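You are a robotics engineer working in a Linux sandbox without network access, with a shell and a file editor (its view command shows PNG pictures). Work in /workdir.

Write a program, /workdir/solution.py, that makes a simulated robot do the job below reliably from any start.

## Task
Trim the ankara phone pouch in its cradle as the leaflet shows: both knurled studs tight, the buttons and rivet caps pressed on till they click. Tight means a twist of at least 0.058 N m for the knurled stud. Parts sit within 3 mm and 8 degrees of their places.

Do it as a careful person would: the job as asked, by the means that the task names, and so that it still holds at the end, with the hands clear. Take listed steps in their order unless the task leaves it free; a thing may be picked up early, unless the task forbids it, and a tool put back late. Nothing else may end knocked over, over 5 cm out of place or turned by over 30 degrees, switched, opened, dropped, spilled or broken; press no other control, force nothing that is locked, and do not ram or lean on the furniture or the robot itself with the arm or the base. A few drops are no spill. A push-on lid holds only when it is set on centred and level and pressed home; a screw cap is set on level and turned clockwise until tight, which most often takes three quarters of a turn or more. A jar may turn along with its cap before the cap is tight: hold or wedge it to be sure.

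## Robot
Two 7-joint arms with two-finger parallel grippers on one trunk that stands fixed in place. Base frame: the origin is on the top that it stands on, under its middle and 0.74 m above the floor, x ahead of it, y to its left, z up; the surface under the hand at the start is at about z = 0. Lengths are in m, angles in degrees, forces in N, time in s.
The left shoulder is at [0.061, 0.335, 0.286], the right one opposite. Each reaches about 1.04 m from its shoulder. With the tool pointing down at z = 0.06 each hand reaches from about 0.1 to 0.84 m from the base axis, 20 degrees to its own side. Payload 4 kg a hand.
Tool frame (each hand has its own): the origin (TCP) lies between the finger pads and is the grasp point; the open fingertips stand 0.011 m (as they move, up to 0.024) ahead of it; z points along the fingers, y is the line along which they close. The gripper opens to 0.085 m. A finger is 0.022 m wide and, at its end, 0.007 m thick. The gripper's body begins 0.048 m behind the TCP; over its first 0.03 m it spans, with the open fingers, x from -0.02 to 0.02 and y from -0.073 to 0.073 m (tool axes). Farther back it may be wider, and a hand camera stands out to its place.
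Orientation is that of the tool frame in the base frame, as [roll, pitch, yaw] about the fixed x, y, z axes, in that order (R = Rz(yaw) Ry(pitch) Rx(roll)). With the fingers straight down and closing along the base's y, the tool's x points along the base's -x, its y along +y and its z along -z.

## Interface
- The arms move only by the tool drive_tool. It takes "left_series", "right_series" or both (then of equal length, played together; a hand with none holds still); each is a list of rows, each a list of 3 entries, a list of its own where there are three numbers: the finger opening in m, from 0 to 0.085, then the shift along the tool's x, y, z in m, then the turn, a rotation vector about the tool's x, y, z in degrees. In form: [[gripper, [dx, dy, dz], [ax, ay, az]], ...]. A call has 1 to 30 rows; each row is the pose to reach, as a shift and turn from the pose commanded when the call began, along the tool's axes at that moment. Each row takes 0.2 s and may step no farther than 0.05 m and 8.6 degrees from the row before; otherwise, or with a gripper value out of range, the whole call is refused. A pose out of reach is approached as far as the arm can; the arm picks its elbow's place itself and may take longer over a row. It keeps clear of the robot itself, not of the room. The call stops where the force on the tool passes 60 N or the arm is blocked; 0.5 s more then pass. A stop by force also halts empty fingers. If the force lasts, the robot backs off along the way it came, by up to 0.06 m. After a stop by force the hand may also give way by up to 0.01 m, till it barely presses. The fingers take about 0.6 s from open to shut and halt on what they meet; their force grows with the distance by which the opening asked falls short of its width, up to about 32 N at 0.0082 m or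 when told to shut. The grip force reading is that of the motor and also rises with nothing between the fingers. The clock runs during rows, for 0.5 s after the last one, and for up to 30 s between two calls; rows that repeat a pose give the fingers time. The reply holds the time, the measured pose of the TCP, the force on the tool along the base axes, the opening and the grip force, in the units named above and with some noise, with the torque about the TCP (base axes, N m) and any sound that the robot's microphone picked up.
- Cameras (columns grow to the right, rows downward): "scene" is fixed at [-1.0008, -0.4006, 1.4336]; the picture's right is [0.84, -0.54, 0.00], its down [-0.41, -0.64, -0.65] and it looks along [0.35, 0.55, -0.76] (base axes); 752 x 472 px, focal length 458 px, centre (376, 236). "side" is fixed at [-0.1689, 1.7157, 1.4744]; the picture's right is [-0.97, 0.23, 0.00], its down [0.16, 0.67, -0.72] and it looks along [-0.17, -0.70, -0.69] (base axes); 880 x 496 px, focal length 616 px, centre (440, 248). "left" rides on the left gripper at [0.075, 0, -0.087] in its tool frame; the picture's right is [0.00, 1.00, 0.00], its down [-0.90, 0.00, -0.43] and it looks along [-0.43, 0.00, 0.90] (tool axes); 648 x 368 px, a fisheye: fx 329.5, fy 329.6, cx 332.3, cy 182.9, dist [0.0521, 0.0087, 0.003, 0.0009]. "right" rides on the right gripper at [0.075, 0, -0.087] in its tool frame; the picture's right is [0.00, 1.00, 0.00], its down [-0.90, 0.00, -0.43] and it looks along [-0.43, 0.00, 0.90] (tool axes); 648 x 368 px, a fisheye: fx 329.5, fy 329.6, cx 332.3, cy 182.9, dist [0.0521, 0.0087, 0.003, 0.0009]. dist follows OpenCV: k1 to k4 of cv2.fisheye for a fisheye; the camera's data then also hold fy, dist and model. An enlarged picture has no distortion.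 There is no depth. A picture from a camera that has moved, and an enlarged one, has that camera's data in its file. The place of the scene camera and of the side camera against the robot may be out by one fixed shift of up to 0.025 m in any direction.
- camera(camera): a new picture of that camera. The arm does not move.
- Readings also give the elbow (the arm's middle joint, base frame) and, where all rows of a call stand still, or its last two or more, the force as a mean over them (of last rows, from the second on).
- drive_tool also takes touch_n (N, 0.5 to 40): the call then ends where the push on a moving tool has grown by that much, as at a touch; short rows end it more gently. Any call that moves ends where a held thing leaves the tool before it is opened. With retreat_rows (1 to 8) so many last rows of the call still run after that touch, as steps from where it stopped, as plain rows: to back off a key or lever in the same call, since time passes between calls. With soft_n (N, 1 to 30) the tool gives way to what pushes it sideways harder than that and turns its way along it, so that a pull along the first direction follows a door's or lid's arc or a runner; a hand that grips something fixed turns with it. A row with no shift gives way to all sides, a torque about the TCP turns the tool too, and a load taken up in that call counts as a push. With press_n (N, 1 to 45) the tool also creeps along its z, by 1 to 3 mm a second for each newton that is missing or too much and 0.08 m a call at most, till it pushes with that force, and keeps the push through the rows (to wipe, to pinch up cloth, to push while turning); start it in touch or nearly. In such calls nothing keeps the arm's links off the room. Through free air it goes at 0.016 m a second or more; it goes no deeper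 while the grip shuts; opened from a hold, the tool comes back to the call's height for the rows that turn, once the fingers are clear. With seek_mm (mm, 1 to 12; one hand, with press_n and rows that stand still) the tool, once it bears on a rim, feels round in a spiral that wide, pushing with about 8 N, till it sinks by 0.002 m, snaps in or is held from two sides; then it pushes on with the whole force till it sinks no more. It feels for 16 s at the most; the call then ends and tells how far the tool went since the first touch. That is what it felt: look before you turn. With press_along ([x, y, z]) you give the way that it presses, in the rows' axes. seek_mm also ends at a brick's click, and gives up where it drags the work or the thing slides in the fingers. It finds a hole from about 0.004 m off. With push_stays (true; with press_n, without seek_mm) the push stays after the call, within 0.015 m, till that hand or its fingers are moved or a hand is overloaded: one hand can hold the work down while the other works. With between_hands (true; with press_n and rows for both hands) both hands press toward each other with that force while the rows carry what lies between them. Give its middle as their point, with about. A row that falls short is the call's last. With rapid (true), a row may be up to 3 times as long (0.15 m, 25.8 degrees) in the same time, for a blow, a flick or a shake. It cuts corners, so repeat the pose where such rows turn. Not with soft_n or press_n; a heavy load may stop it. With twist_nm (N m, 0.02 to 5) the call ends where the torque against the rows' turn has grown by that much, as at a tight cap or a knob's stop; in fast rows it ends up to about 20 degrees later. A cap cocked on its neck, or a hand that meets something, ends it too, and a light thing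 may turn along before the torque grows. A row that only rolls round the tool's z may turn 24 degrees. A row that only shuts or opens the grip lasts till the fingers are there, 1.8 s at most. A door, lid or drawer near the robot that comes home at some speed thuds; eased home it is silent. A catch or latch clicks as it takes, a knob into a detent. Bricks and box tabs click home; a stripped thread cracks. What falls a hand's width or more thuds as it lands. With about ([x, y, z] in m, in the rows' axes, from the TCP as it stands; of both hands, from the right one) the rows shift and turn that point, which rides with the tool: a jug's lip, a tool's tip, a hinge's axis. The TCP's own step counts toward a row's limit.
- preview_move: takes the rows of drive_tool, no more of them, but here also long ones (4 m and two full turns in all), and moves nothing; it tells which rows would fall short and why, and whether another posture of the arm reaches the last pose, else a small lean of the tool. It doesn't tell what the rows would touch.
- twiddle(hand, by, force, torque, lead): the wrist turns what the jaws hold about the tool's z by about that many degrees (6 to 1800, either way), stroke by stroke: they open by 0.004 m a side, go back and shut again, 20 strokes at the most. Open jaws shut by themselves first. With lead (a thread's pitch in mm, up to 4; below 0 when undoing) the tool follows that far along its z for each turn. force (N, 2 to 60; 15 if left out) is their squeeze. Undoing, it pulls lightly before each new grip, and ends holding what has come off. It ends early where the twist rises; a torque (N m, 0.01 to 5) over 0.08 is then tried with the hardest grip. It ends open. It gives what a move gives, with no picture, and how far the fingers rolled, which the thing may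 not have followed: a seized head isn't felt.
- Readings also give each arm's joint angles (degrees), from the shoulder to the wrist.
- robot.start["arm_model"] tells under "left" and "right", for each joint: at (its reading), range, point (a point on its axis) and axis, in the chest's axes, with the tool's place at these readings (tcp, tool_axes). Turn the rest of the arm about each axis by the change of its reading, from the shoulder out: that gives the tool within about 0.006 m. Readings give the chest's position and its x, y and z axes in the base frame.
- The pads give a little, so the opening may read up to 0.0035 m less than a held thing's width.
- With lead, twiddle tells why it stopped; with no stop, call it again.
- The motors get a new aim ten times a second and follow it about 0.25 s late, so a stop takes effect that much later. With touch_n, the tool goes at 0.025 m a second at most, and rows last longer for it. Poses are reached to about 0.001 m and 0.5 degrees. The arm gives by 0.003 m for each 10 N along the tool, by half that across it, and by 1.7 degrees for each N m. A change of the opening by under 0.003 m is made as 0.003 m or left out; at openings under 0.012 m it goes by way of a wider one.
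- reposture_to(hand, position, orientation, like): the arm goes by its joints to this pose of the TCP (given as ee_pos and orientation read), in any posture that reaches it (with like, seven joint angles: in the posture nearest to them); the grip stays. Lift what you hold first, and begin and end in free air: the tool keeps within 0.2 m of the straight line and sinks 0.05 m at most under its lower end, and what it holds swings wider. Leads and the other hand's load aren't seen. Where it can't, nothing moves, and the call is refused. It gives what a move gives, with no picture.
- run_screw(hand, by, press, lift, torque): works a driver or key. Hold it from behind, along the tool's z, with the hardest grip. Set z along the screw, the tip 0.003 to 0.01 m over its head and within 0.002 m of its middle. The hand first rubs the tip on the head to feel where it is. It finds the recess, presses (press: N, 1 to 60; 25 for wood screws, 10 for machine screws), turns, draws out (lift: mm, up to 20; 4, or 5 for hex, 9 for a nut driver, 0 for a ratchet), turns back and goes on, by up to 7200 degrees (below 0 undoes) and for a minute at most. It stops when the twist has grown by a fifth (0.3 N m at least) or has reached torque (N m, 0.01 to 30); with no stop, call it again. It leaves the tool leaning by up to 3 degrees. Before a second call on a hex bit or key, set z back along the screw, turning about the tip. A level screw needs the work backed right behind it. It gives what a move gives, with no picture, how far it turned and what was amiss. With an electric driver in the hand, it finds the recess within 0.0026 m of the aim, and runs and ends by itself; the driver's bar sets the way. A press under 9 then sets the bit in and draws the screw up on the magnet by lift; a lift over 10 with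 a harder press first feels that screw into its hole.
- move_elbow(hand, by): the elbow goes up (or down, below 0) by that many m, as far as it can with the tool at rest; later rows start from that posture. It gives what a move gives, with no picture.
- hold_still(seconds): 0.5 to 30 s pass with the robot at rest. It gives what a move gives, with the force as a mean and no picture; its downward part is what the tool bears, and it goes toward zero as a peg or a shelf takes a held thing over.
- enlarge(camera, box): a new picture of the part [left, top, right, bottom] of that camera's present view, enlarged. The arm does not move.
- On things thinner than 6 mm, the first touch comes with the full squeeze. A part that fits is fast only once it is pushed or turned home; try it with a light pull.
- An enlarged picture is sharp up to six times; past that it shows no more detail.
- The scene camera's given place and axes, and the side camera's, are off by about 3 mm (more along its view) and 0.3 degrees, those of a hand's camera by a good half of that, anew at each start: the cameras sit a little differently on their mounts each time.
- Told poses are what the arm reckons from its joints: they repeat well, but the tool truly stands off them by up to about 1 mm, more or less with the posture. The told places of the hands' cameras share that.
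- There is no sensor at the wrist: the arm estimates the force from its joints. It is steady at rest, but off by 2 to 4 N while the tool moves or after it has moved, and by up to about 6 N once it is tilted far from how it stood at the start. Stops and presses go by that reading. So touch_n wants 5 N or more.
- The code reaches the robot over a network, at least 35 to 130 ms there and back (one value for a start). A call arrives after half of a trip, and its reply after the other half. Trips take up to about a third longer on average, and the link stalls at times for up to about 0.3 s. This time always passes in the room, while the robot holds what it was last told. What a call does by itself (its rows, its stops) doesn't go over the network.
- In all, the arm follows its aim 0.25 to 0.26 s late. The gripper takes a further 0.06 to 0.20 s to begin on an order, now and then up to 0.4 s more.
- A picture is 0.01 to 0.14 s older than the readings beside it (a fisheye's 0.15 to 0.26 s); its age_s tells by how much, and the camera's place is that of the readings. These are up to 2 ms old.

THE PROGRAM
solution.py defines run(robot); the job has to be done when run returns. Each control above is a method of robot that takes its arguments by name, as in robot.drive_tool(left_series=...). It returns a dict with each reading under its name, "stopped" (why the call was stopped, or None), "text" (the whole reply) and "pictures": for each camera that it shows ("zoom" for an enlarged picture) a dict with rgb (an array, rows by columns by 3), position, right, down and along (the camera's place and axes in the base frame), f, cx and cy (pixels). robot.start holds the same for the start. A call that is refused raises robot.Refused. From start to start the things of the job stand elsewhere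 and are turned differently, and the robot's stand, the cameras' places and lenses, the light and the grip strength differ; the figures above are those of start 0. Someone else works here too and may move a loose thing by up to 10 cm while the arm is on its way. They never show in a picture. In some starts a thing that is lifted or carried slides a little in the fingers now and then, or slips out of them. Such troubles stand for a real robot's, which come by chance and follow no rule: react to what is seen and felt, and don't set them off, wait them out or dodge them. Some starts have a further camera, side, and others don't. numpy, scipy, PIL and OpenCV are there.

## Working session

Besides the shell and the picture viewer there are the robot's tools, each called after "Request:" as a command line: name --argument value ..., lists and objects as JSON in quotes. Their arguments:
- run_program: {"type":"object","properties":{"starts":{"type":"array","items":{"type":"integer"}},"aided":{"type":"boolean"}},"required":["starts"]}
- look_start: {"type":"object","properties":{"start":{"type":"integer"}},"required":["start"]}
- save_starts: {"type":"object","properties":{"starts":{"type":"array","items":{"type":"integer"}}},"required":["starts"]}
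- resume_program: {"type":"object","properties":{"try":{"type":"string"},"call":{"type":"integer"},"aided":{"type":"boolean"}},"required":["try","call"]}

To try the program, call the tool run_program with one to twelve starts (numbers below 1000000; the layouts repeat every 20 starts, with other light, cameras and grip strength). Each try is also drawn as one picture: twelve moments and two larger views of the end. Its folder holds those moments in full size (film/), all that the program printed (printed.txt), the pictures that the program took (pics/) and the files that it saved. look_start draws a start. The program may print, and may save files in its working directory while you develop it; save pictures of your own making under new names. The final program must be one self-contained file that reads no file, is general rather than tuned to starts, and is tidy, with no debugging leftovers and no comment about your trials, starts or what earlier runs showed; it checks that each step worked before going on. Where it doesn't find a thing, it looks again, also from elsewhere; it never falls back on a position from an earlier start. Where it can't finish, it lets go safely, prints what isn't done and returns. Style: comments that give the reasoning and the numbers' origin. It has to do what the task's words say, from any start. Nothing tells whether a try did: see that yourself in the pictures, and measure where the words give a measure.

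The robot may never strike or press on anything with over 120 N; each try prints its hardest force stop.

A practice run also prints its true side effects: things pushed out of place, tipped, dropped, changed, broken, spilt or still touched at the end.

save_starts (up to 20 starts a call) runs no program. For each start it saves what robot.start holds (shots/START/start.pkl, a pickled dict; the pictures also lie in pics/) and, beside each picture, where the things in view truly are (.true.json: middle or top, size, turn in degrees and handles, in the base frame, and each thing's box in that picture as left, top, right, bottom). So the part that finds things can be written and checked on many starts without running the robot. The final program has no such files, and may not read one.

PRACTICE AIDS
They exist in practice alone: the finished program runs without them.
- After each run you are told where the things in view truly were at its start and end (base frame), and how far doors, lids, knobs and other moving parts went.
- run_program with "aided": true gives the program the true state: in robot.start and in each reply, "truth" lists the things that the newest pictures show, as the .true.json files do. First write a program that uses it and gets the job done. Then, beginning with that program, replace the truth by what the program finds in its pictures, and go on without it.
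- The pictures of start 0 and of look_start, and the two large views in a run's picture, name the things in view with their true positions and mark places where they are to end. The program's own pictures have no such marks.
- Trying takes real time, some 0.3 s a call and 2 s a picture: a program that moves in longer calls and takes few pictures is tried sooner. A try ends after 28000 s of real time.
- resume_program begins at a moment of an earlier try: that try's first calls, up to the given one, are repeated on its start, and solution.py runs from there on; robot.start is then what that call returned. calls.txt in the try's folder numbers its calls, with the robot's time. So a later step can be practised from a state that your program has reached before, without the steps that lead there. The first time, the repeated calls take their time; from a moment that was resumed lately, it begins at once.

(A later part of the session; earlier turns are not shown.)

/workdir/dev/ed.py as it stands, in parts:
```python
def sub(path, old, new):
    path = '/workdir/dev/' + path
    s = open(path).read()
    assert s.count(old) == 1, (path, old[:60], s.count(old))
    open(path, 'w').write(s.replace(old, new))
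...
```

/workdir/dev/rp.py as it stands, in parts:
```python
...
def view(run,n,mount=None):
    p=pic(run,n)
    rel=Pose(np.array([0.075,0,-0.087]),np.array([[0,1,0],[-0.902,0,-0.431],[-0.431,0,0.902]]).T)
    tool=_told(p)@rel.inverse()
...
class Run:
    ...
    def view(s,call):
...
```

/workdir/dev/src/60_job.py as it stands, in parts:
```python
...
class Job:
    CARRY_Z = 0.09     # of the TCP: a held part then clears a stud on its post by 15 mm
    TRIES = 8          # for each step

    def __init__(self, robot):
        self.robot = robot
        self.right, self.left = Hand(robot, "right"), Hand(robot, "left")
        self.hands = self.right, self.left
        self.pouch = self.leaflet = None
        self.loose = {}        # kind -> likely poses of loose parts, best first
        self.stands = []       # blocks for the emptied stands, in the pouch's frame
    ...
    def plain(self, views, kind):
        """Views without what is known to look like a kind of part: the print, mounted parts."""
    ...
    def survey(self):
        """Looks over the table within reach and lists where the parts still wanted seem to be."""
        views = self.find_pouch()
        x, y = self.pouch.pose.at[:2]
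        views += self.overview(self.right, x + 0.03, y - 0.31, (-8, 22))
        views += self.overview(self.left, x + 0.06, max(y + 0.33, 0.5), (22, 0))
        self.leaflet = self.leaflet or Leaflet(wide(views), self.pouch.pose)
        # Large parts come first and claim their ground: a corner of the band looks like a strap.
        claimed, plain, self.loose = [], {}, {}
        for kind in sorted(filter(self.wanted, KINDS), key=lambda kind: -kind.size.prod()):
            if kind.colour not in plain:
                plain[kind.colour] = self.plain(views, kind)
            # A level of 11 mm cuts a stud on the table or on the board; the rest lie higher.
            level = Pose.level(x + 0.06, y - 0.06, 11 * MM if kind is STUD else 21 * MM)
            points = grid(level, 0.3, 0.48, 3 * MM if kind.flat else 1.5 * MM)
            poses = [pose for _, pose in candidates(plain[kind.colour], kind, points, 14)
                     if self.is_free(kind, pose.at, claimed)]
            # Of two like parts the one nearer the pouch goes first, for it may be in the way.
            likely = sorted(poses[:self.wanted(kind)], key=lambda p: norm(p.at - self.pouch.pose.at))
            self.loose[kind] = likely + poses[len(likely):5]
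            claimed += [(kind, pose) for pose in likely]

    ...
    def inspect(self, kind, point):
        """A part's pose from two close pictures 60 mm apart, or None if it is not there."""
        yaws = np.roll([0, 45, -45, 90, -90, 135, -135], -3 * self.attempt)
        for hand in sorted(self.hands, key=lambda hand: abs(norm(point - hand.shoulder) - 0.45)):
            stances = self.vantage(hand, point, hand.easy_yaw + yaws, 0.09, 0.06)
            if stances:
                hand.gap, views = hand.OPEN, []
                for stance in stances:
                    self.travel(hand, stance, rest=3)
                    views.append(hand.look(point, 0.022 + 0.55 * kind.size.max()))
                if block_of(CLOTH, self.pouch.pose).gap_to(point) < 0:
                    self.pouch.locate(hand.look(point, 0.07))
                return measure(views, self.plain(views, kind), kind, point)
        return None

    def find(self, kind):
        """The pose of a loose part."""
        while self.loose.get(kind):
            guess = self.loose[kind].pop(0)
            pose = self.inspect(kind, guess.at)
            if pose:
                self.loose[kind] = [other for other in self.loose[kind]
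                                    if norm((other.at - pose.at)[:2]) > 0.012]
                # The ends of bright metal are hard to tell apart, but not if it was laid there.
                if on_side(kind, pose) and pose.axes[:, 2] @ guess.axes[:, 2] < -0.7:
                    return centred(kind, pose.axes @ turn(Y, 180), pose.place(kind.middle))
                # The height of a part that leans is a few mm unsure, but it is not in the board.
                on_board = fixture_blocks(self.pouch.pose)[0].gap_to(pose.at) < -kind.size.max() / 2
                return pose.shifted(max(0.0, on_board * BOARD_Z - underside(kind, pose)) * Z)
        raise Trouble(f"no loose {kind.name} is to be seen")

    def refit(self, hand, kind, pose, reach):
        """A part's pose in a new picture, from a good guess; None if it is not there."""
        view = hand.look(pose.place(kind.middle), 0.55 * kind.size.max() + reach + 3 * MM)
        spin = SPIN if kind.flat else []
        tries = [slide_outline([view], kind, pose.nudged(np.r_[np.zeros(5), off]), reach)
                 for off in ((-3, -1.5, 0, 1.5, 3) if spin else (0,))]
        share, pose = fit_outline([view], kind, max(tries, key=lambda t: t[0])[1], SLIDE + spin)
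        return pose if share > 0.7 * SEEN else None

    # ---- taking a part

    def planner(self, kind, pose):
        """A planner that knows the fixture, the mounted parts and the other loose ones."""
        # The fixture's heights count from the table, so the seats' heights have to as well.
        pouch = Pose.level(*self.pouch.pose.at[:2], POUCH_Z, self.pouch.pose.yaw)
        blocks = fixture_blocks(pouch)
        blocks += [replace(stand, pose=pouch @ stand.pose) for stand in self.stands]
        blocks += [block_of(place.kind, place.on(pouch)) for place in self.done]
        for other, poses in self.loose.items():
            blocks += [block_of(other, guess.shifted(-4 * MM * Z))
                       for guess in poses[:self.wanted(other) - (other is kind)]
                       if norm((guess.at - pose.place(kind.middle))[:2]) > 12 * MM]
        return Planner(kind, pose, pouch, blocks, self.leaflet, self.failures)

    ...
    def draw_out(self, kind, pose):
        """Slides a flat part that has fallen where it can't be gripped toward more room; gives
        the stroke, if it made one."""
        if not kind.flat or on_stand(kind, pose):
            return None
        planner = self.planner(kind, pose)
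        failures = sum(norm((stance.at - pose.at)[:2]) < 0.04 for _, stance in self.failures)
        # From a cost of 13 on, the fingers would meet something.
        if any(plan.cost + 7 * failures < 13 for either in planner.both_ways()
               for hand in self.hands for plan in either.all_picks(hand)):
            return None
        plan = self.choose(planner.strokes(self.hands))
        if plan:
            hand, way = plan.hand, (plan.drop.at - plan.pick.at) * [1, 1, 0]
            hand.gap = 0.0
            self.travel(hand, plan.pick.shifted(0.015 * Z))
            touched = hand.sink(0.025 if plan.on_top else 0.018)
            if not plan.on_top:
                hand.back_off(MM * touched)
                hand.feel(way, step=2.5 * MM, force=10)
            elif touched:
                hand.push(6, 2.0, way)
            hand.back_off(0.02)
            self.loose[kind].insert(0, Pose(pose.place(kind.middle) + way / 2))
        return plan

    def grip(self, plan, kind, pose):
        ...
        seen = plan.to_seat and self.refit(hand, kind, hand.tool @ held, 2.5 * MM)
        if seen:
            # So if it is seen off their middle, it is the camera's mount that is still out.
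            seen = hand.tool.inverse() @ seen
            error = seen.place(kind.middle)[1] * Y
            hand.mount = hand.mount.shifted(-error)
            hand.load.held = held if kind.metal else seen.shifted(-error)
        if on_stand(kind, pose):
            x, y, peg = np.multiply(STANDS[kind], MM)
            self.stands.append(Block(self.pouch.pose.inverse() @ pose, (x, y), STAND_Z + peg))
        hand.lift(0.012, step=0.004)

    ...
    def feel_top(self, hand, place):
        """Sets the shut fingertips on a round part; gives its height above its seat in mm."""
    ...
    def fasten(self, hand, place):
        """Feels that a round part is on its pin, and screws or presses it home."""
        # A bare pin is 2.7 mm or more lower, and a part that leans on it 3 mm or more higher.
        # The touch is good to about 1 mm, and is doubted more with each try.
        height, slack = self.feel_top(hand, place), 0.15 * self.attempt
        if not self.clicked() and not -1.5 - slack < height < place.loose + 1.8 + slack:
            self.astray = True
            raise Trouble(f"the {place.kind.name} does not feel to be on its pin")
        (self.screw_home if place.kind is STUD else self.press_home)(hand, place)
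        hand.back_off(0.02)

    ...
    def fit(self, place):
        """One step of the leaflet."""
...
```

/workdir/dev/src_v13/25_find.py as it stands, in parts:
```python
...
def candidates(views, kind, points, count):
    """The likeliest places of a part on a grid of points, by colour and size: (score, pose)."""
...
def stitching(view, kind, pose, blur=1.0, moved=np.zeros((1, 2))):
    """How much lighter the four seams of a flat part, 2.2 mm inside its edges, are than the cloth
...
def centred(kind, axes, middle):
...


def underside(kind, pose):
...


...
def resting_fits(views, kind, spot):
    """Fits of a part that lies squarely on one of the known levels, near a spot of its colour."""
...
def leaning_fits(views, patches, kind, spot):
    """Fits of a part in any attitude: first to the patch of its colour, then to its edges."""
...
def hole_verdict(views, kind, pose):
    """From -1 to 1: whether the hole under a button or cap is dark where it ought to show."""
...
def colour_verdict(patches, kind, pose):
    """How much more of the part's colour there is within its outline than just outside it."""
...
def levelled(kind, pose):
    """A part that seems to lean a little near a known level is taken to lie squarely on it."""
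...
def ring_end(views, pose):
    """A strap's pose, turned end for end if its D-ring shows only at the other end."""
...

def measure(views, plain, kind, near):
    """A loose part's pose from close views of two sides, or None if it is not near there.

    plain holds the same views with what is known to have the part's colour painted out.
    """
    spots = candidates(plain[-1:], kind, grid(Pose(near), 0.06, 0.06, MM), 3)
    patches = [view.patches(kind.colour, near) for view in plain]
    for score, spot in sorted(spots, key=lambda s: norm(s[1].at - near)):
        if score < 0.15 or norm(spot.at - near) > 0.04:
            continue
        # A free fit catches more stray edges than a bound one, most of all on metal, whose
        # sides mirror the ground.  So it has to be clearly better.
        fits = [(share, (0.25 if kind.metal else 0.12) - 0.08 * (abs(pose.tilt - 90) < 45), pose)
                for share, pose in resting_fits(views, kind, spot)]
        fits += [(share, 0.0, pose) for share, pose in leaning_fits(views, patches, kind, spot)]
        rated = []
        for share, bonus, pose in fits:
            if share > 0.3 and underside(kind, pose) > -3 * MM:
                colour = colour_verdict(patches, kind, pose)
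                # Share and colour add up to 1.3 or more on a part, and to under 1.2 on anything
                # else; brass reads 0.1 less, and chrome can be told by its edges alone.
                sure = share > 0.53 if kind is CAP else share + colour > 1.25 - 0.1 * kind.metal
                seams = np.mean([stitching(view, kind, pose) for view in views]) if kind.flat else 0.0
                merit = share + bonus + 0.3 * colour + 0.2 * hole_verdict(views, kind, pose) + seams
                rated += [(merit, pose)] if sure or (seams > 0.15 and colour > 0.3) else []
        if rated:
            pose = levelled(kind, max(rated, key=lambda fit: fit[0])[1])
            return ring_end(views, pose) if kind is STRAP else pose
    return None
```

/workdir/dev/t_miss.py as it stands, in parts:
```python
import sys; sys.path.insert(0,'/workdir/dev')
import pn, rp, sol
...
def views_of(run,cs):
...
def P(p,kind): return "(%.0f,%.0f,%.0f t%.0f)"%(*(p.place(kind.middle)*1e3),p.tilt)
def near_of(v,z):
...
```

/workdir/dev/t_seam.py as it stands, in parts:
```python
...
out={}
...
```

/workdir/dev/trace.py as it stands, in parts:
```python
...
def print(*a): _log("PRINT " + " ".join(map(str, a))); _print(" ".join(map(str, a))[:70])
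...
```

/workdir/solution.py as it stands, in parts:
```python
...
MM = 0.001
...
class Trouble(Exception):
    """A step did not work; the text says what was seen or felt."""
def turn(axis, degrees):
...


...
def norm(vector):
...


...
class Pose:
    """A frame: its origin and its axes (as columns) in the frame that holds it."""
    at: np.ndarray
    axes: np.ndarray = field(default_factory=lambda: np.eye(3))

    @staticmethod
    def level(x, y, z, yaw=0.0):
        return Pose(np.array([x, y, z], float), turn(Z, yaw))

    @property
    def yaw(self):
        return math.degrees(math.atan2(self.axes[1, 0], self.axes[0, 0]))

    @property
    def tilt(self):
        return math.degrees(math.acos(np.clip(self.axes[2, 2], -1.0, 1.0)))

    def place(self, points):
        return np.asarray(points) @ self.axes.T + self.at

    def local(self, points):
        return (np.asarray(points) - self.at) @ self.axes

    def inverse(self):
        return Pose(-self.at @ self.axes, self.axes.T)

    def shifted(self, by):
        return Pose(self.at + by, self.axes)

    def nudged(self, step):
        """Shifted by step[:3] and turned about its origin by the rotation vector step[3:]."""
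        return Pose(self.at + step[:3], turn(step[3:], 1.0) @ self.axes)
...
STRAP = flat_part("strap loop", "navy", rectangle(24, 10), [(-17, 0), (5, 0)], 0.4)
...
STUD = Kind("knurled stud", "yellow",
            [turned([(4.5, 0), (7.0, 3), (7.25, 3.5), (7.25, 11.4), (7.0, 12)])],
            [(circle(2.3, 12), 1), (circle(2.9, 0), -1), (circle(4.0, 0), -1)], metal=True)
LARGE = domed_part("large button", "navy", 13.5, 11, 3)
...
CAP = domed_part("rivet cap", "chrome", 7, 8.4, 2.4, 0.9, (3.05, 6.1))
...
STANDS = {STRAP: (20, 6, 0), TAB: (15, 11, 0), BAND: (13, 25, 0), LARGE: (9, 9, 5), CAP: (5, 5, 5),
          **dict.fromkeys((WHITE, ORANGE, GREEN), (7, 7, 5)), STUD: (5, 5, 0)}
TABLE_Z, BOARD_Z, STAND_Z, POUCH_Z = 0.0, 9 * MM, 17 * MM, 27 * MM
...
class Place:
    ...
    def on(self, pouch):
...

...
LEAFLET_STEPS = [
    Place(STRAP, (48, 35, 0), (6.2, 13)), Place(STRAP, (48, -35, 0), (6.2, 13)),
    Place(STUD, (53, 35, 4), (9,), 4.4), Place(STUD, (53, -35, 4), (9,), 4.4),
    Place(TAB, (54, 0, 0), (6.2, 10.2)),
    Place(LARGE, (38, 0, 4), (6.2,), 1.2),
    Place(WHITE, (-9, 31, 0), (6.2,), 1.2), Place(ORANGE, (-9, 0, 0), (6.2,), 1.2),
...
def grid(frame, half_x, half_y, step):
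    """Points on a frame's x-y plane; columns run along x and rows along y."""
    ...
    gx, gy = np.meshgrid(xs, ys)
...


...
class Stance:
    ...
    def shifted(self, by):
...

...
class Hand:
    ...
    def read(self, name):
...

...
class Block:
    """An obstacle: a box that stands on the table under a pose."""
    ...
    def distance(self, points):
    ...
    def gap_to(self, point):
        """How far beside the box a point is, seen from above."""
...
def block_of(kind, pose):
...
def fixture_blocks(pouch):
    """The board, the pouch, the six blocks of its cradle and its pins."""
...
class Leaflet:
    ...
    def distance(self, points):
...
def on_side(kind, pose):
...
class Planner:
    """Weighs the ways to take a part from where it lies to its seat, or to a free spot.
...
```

View /workdir/view/a.png

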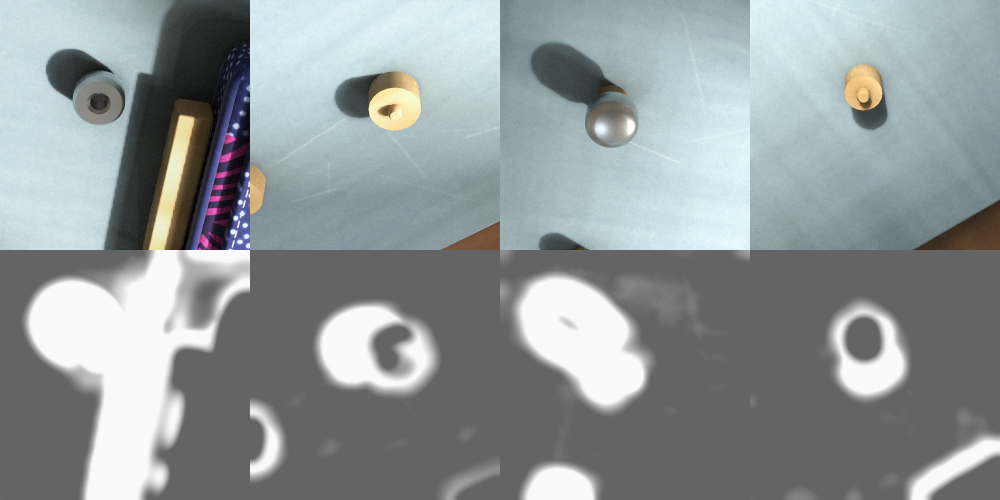

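```bash
cd /workdir && cat > /tmp/e6.py <<'EOF'
import sys; sys.path.insert(0,'/workdir/dev')
from ed import sub
s=open('dev/src/25_find.py').read()
i=s.index('def measure(views, plain, kind, near):')
s=s[:i]+'''def possible(kind, pose, solids):
    """Whether a part can lie at a pose.  A bare stand has about the size of a cap or a stud, and
    the whole board would come along with it, so the part's core has to be clear of all that is
    fixed, within the 3 mm that a fit may be out."""
    core = pose.place(np.r_[kind.middle + 0.6 * (kind.cloud - kind.middle), [kind.middle]])
    return underside(kind, pose) > -3 * MM and all(
        solid.distance(core).min() > -3 * MM for solid in solids if solid.gap_to(pose.at) < 0.04)


def rate(views, patches, kind, share, pose):
    """A fit's merit against others of the same thing, and how sure it is that this is the part:
    above 0 beyond doubt, and None if it is not."""
    colour = colour_verdict(patches, kind, pose)
    seams = np.mean([stitching(view, kind, pose) for view in views]) if kind.flat else 0.0
    merit = share + 0.3 * colour + 0.2 * hole_verdict(views, kind, pose) + seams
    # Share and colour add up to under 1.2 on anything else, and mostly to 1.3 or more on a part;
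    # brass reads 0.1 less.  Chrome's colour says little, but it is below 0 on wood.
    sure = share - 0.53 if kind is CAP else share + colour - 1.25 + 0.1 * kind.metal
    sure = max(sure, min(seams - 0.15, colour - 0.3)) if kind.flat and seams > 0.15 else sure
    return merit, sure if colour > 0.05 and (sure > 0 or share > 0.38) else None


def measure(views, plain, kind, near, solids):
    """(sureness, pose) of what may be a loose part near a point, from close views of two sides.

    plain holds the same views with what is known to have the part's colour painted out.
    """
    spots = [spot for _, spot in candidates(plain[-1:], kind, grid(Pose(near), 0.06, 0.06, MM), 3)
             if norm(spot.at - near) < 0.04]
    # In hard light a cap merges with the shadows beside it, and makes no spot of its own.
    spots = sorted(spots, key=lambda spot: norm(spot.at - near)) + [Pose(near)] * (kind is CAP)
    patches = [view.patches(kind.colour, near) for view in plain]
    found = []
    for spot in spots:
        # A free fit catches more stray edges than a bound one, most of all on metal, whose
        # sides mirror the ground.  So it has to be clearly better.
        fits = [(share, (0.25 if kind.metal else 0.12) - 0.08 * (abs(pose.tilt - 90) < 45), pose)
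                for share, pose in resting_fits(views, kind, spot)]
        fits += [(share, 0.0, pose) for share, pose in leaning_fits(views, patches, kind, spot)]
        rated = [(*rate(views, patches, kind, share, pose), bonus, pose)
                 for share, bonus, pose in fits if share > 0.3 and possible(kind, pose, solids)]
        rated = [(merit + bonus, sure, pose) for merit, sure, bonus, pose in rated if sure is not None]
        if rated:
            pose = levelled(kind, max(rated, key=lambda fit: fit[0])[2])
            found.append((max(sure for _, sure, _ in rated),
                          ring_end(views, pose) if kind is STRAP else pose))
            if found[-1][0] > 0:
                break
    return max(found, key=lambda fit: fit[0], default=None)
'''
open('dev/src/25_find.py','w').write(s)
J='src/60_job.py'
sub(J,'    TRIES = 8          # for each step','    TRIES = 12         # for each step')
sub(J,'''            # Of two like parts the one nearer''','''            if kind is CAP:
                # The sharp shadow of a bare stand glitters like chrome, so what is by one comes last.
                poses.sort(key=lambda pose: any(stand.gap_to(self.pouch.pose.local(pose.at)) < 12 * MM
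                                                for stand in self.stands))
            # Of two like parts the one nearer''')
sub(J,'poses[len(likely):5]','poses[len(likely):5 + self.attempt]')
sub(J,'"""A part\'s pose from two close pictures 60 mm apart, or None if it is not there."""','"""Measures a part in two close pictures 60 mm apart; gives None if it is not there."""')
sub(J,'return measure(views, self.plain(views, kind), kind, point)','return measure(views, self.plain(views, kind), kind, point, self.solids())')
s=open('dev/src/60_job.py').read()
i=s.index('    def find(self, kind):'); j=s.index('    def refit(')
s=s[:i]+'''    def find(self, kind):
        """The pose of a loose part.  One that has fallen may lie in odd light or half hidden, so
        the best doubtful fit is taken once a new survey has shown nothing surer."""
        found = []
        while self.loose.get(kind) and not (found and found[-1][0] > 0):
            guess = self.loose[kind].pop(0)
            sure, pose = self.inspect(kind, guess.at) or (None, None)
            if pose:
                self.loose[kind] = [other for other in self.loose[kind]
                                    if norm((other.at - pose.at)[:2]) > 0.012]
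                # The ends of bright metal are hard to tell apart, but not if it was laid there.
                if on_side(kind, pose) and pose.axes[:, 2] @ guess.axes[:, 2] < -0.7:
                    pose = centred(kind, pose.axes @ turn(Y, 180), pose.place(kind.middle))
                # Where the fingers have failed more than once, the part may never have been.
                found.append((sure - 0.1 * max(0, self.failures_at(pose, 0.02) - 1), pose))
        sure, pose = max(found, key=lambda fit: fit[0], default=(0.0, None))
        if not pose or (sure <= 0 and self.attempt < 2):
            raise Trouble(f"no loose {kind.name} is to be seen")
        # The height of a part that leans is a few mm unsure, but it is not in the board.
        on_board = self.solids()[0].gap_to(pose.at) < -kind.size.max() / 2
        return pose.shifted(max(0.0, on_board * BOARD_Z - underside(kind, pose)) * Z)

    def failures_at(self, pose, radius):
        return sum(norm((stance.at - pose.at)[:2]) < radius for _, stance in self.failures)

'''+s[j:]
i=s.index('    def planner(self, kind, pose):'); j=s.index('        for other, poses in self.loose.items():')
s=s[:i]+'''    @property
    def seats(self):
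        """The pouch's frame at its height over the table, from which the fixture's heights count."""
        return Pose.level(*self.pouch.pose.at[:2], POUCH_Z, self.pouch.pose.yaw)

    def solids(self):
        """Blocks for the fixture (the board first), the emptied stands and the mounted parts."""
        return (fixture_blocks(self.seats)
                + [replace(stand, pose=self.seats @ stand.pose) for stand in self.stands]
                + [block_of(place.kind, place.on(self.seats)) for place in self.done])

    def planner(self, kind, pose):
        """A planner that knows what is fixed, and the other loose parts."""
        blocks = self.solids()
'''+s[j:]
open('dev/src/60_job.py','w').write(s)
sub(J,'return Planner(kind, pose, pouch, blocks,','return Planner(kind, pose, self.seats, blocks,')
sub(J,'''        failures = sum(norm((stance.at - pose.at)[:2]) < 0.04 for _, stance in self.failures)
''','''        failures = self.failures_at(pose, 0.04)
''')
sub(J,'''            x, y, peg = np.multiply(STANDS[kind], MM)
            self.stands.append(Block(self.pouch.pose.inverse() @ pose, (x, y), STAND_Z + peg))
''','''            (x, y, peg), stand = np.multiply(STANDS[kind], MM), self.pouch.pose.inverse() @ pose
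            self.stands += [Block(stand, (x, y), STAND_Z), Block(stand, (2 * MM, 2 * MM), STAND_Z + peg)]
''')
sub(J,'self.feel_top(hand, place), 0.15 * self.attempt','self.feel_top(hand, place), min(0.15 * self.attempt, 1.0)')
EOF
python3 /tmp/e6.py && bash dev/build.sh && awk 'length>104{print FILENAME": "FNR": "$0}' solution.py
cat > dev/t_miss2.py <<'EOF'
import sys; sys.path.insert(0,'/workdir/dev')
from t_miss import *
AT=[(.362,-.021,-90),(.362,-.116,-90),None,None,(.287,-.041,-90),(.287,-.115,0),(.272,.305,0),(.272,.415,0),(.272,.36,0),(.377,.34,-90),(.352,.415,0),(.407,.415,0)]
def solids(dx,dy,n,stands=True):
    pouch=Pose.level(.3025+dx,.1505+dy,.027,-89.6); b=fixture_blocks(pouch)+[block_of(p.kind,p.on(pouch)) for p in LEAFLET_STEPS[:n]]
    for p,a in list(zip(LEAFLET_STEPS,AT))[:n+1]:
        if a and stands: b.append(Block(Pose.level(a[0]+dx,a[1]+dy,0,a[2]),tuple(np.multiply(STANDS[p.kind][:2],MM)),STAND_Z))
    return b
def go(run,cs,kind,so,z=.021):
    v=views_of(run,cs); r=measure(v,v,kind,near_of(v[-1],z),so); return '%d:%s'%(cs[0],r and '%.2f%s'%(r[0],P(r[1],kind)))
if __name__=='__main__':
    print('large',*[go('032_start114',cs,LARGE,solids(0,.05,5)) for cs in ((359,361),(415,417),(464,466),(364,366),(409,411),(469,471),(353,355))])
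    print('cap',*[go('032_start111',cs,CAP,solids(-.05,0,11)) for cs in ((571,573),(655,657),(795,797),(632,634),(719,721),(626,628),(708,710),(789,791),(643,645),(736,738))])
    print('cap, stands unknown',*[go('032_start111',cs,CAP,solids(-.05,0,11,False)) for cs in ((795,797),(632,634),(638,640),(714,716),(719,721),(725,727))])
    print('stud',*[go('032_start119',cs,STUD,solids(0,0,3),.011) for cs in ((236,238),(248,250),(254,256),(265,267))])
EOF
python3 dev/t_miss2.py
```

```text
solution.py: 1776:             self.stands += [Block(stand, (x, y), STAND_Z), Block(stand, (2 * MM, 2 * MM), STAND_Z + peg)]
large 359:-0.23(308,10,23 t90) 415:-0.34(307,11,19 t100) 464:-0.51(306,7,23 t90) 364:None 409:None 469:None 353:None
cap 571:0.01(356,415,21 t0) 655:0.16(279,272,13 t180) 795:None 632:None 719:None 626:None 708:None 789:None 643:None 736:None
cap, stands unknown 795:None 632:-0.12(220,305,16 t90) 638:-0.14(240,-102,16 t90) 714:-0.08(221,305,16 t90) 719:None 725:None
stud 236:-0.34(273,72,34 t90) 248:-0.36(274,72,34 t90) 254:-0.26(274,72,34 t90) 265:None
```

```bash
cd /workdir && ls && ls dev dev/src && wc -l dev/src/*.py solution.py && awk 'length>104 {print FILENAME": "FNR": "length}' dev/src/*.py
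```

```text
dev
pics
runs
shots
solution.py
start0
trace.txt
view
views.pkl
dev:
ba.py
base.py
build.sh
collect.py
dd.py
ds.py
ed.py
fail.sh
mont.py
mounts.pkl
pins.py
pn.py
proto.py
rp.py
seg.sh
sheet.py
sheet2.py
sol.py
solution_v13.py
src
src_v1
src_v10
src_v11
src_v12
src_v13
src_v2
src_v3
src_v4
src_v5
src_v6
src_v7
src_v8
src_v9
t_cap.py
t_caps.py
t_close.py
t_dims.py
t_dims2.py
t_drop.py
t_false.py
t_lean.py
t_loc.py
t_meas.py
t_miss.py
t_miss2.py
t_navy.py
t_nom.py
t_plan.py
t_plan2.py
t_pouch.py
t_rank.py
t_seam.py
t_sits.py
t_survey.py
t_survey2.py
tc.sh
td.sh
trace.py
x003.npy
x_band.py
x_drag.py
x_drops.py
x_flat.py
x_round.py
x_sink.py

dev/src:
00_head.py
10_parts.py
20_view.py
25_find.py
30_pouch.py
40_hand.py
50_plan.py
60_job.py
    82 dev/src/00_head.py
   120 dev/src/10_parts.py
   108 dev/src/20_view.py
   356 dev/src/25_find.py
   152 dev/src/30_pouch.py
   271 dev/src/40_hand.py
   342 dev/src/50_plan.py
   596 dev/src/60_job.py
  2027 solution.py
  4054 total
dev/src/60_job.py: 345: 105
```

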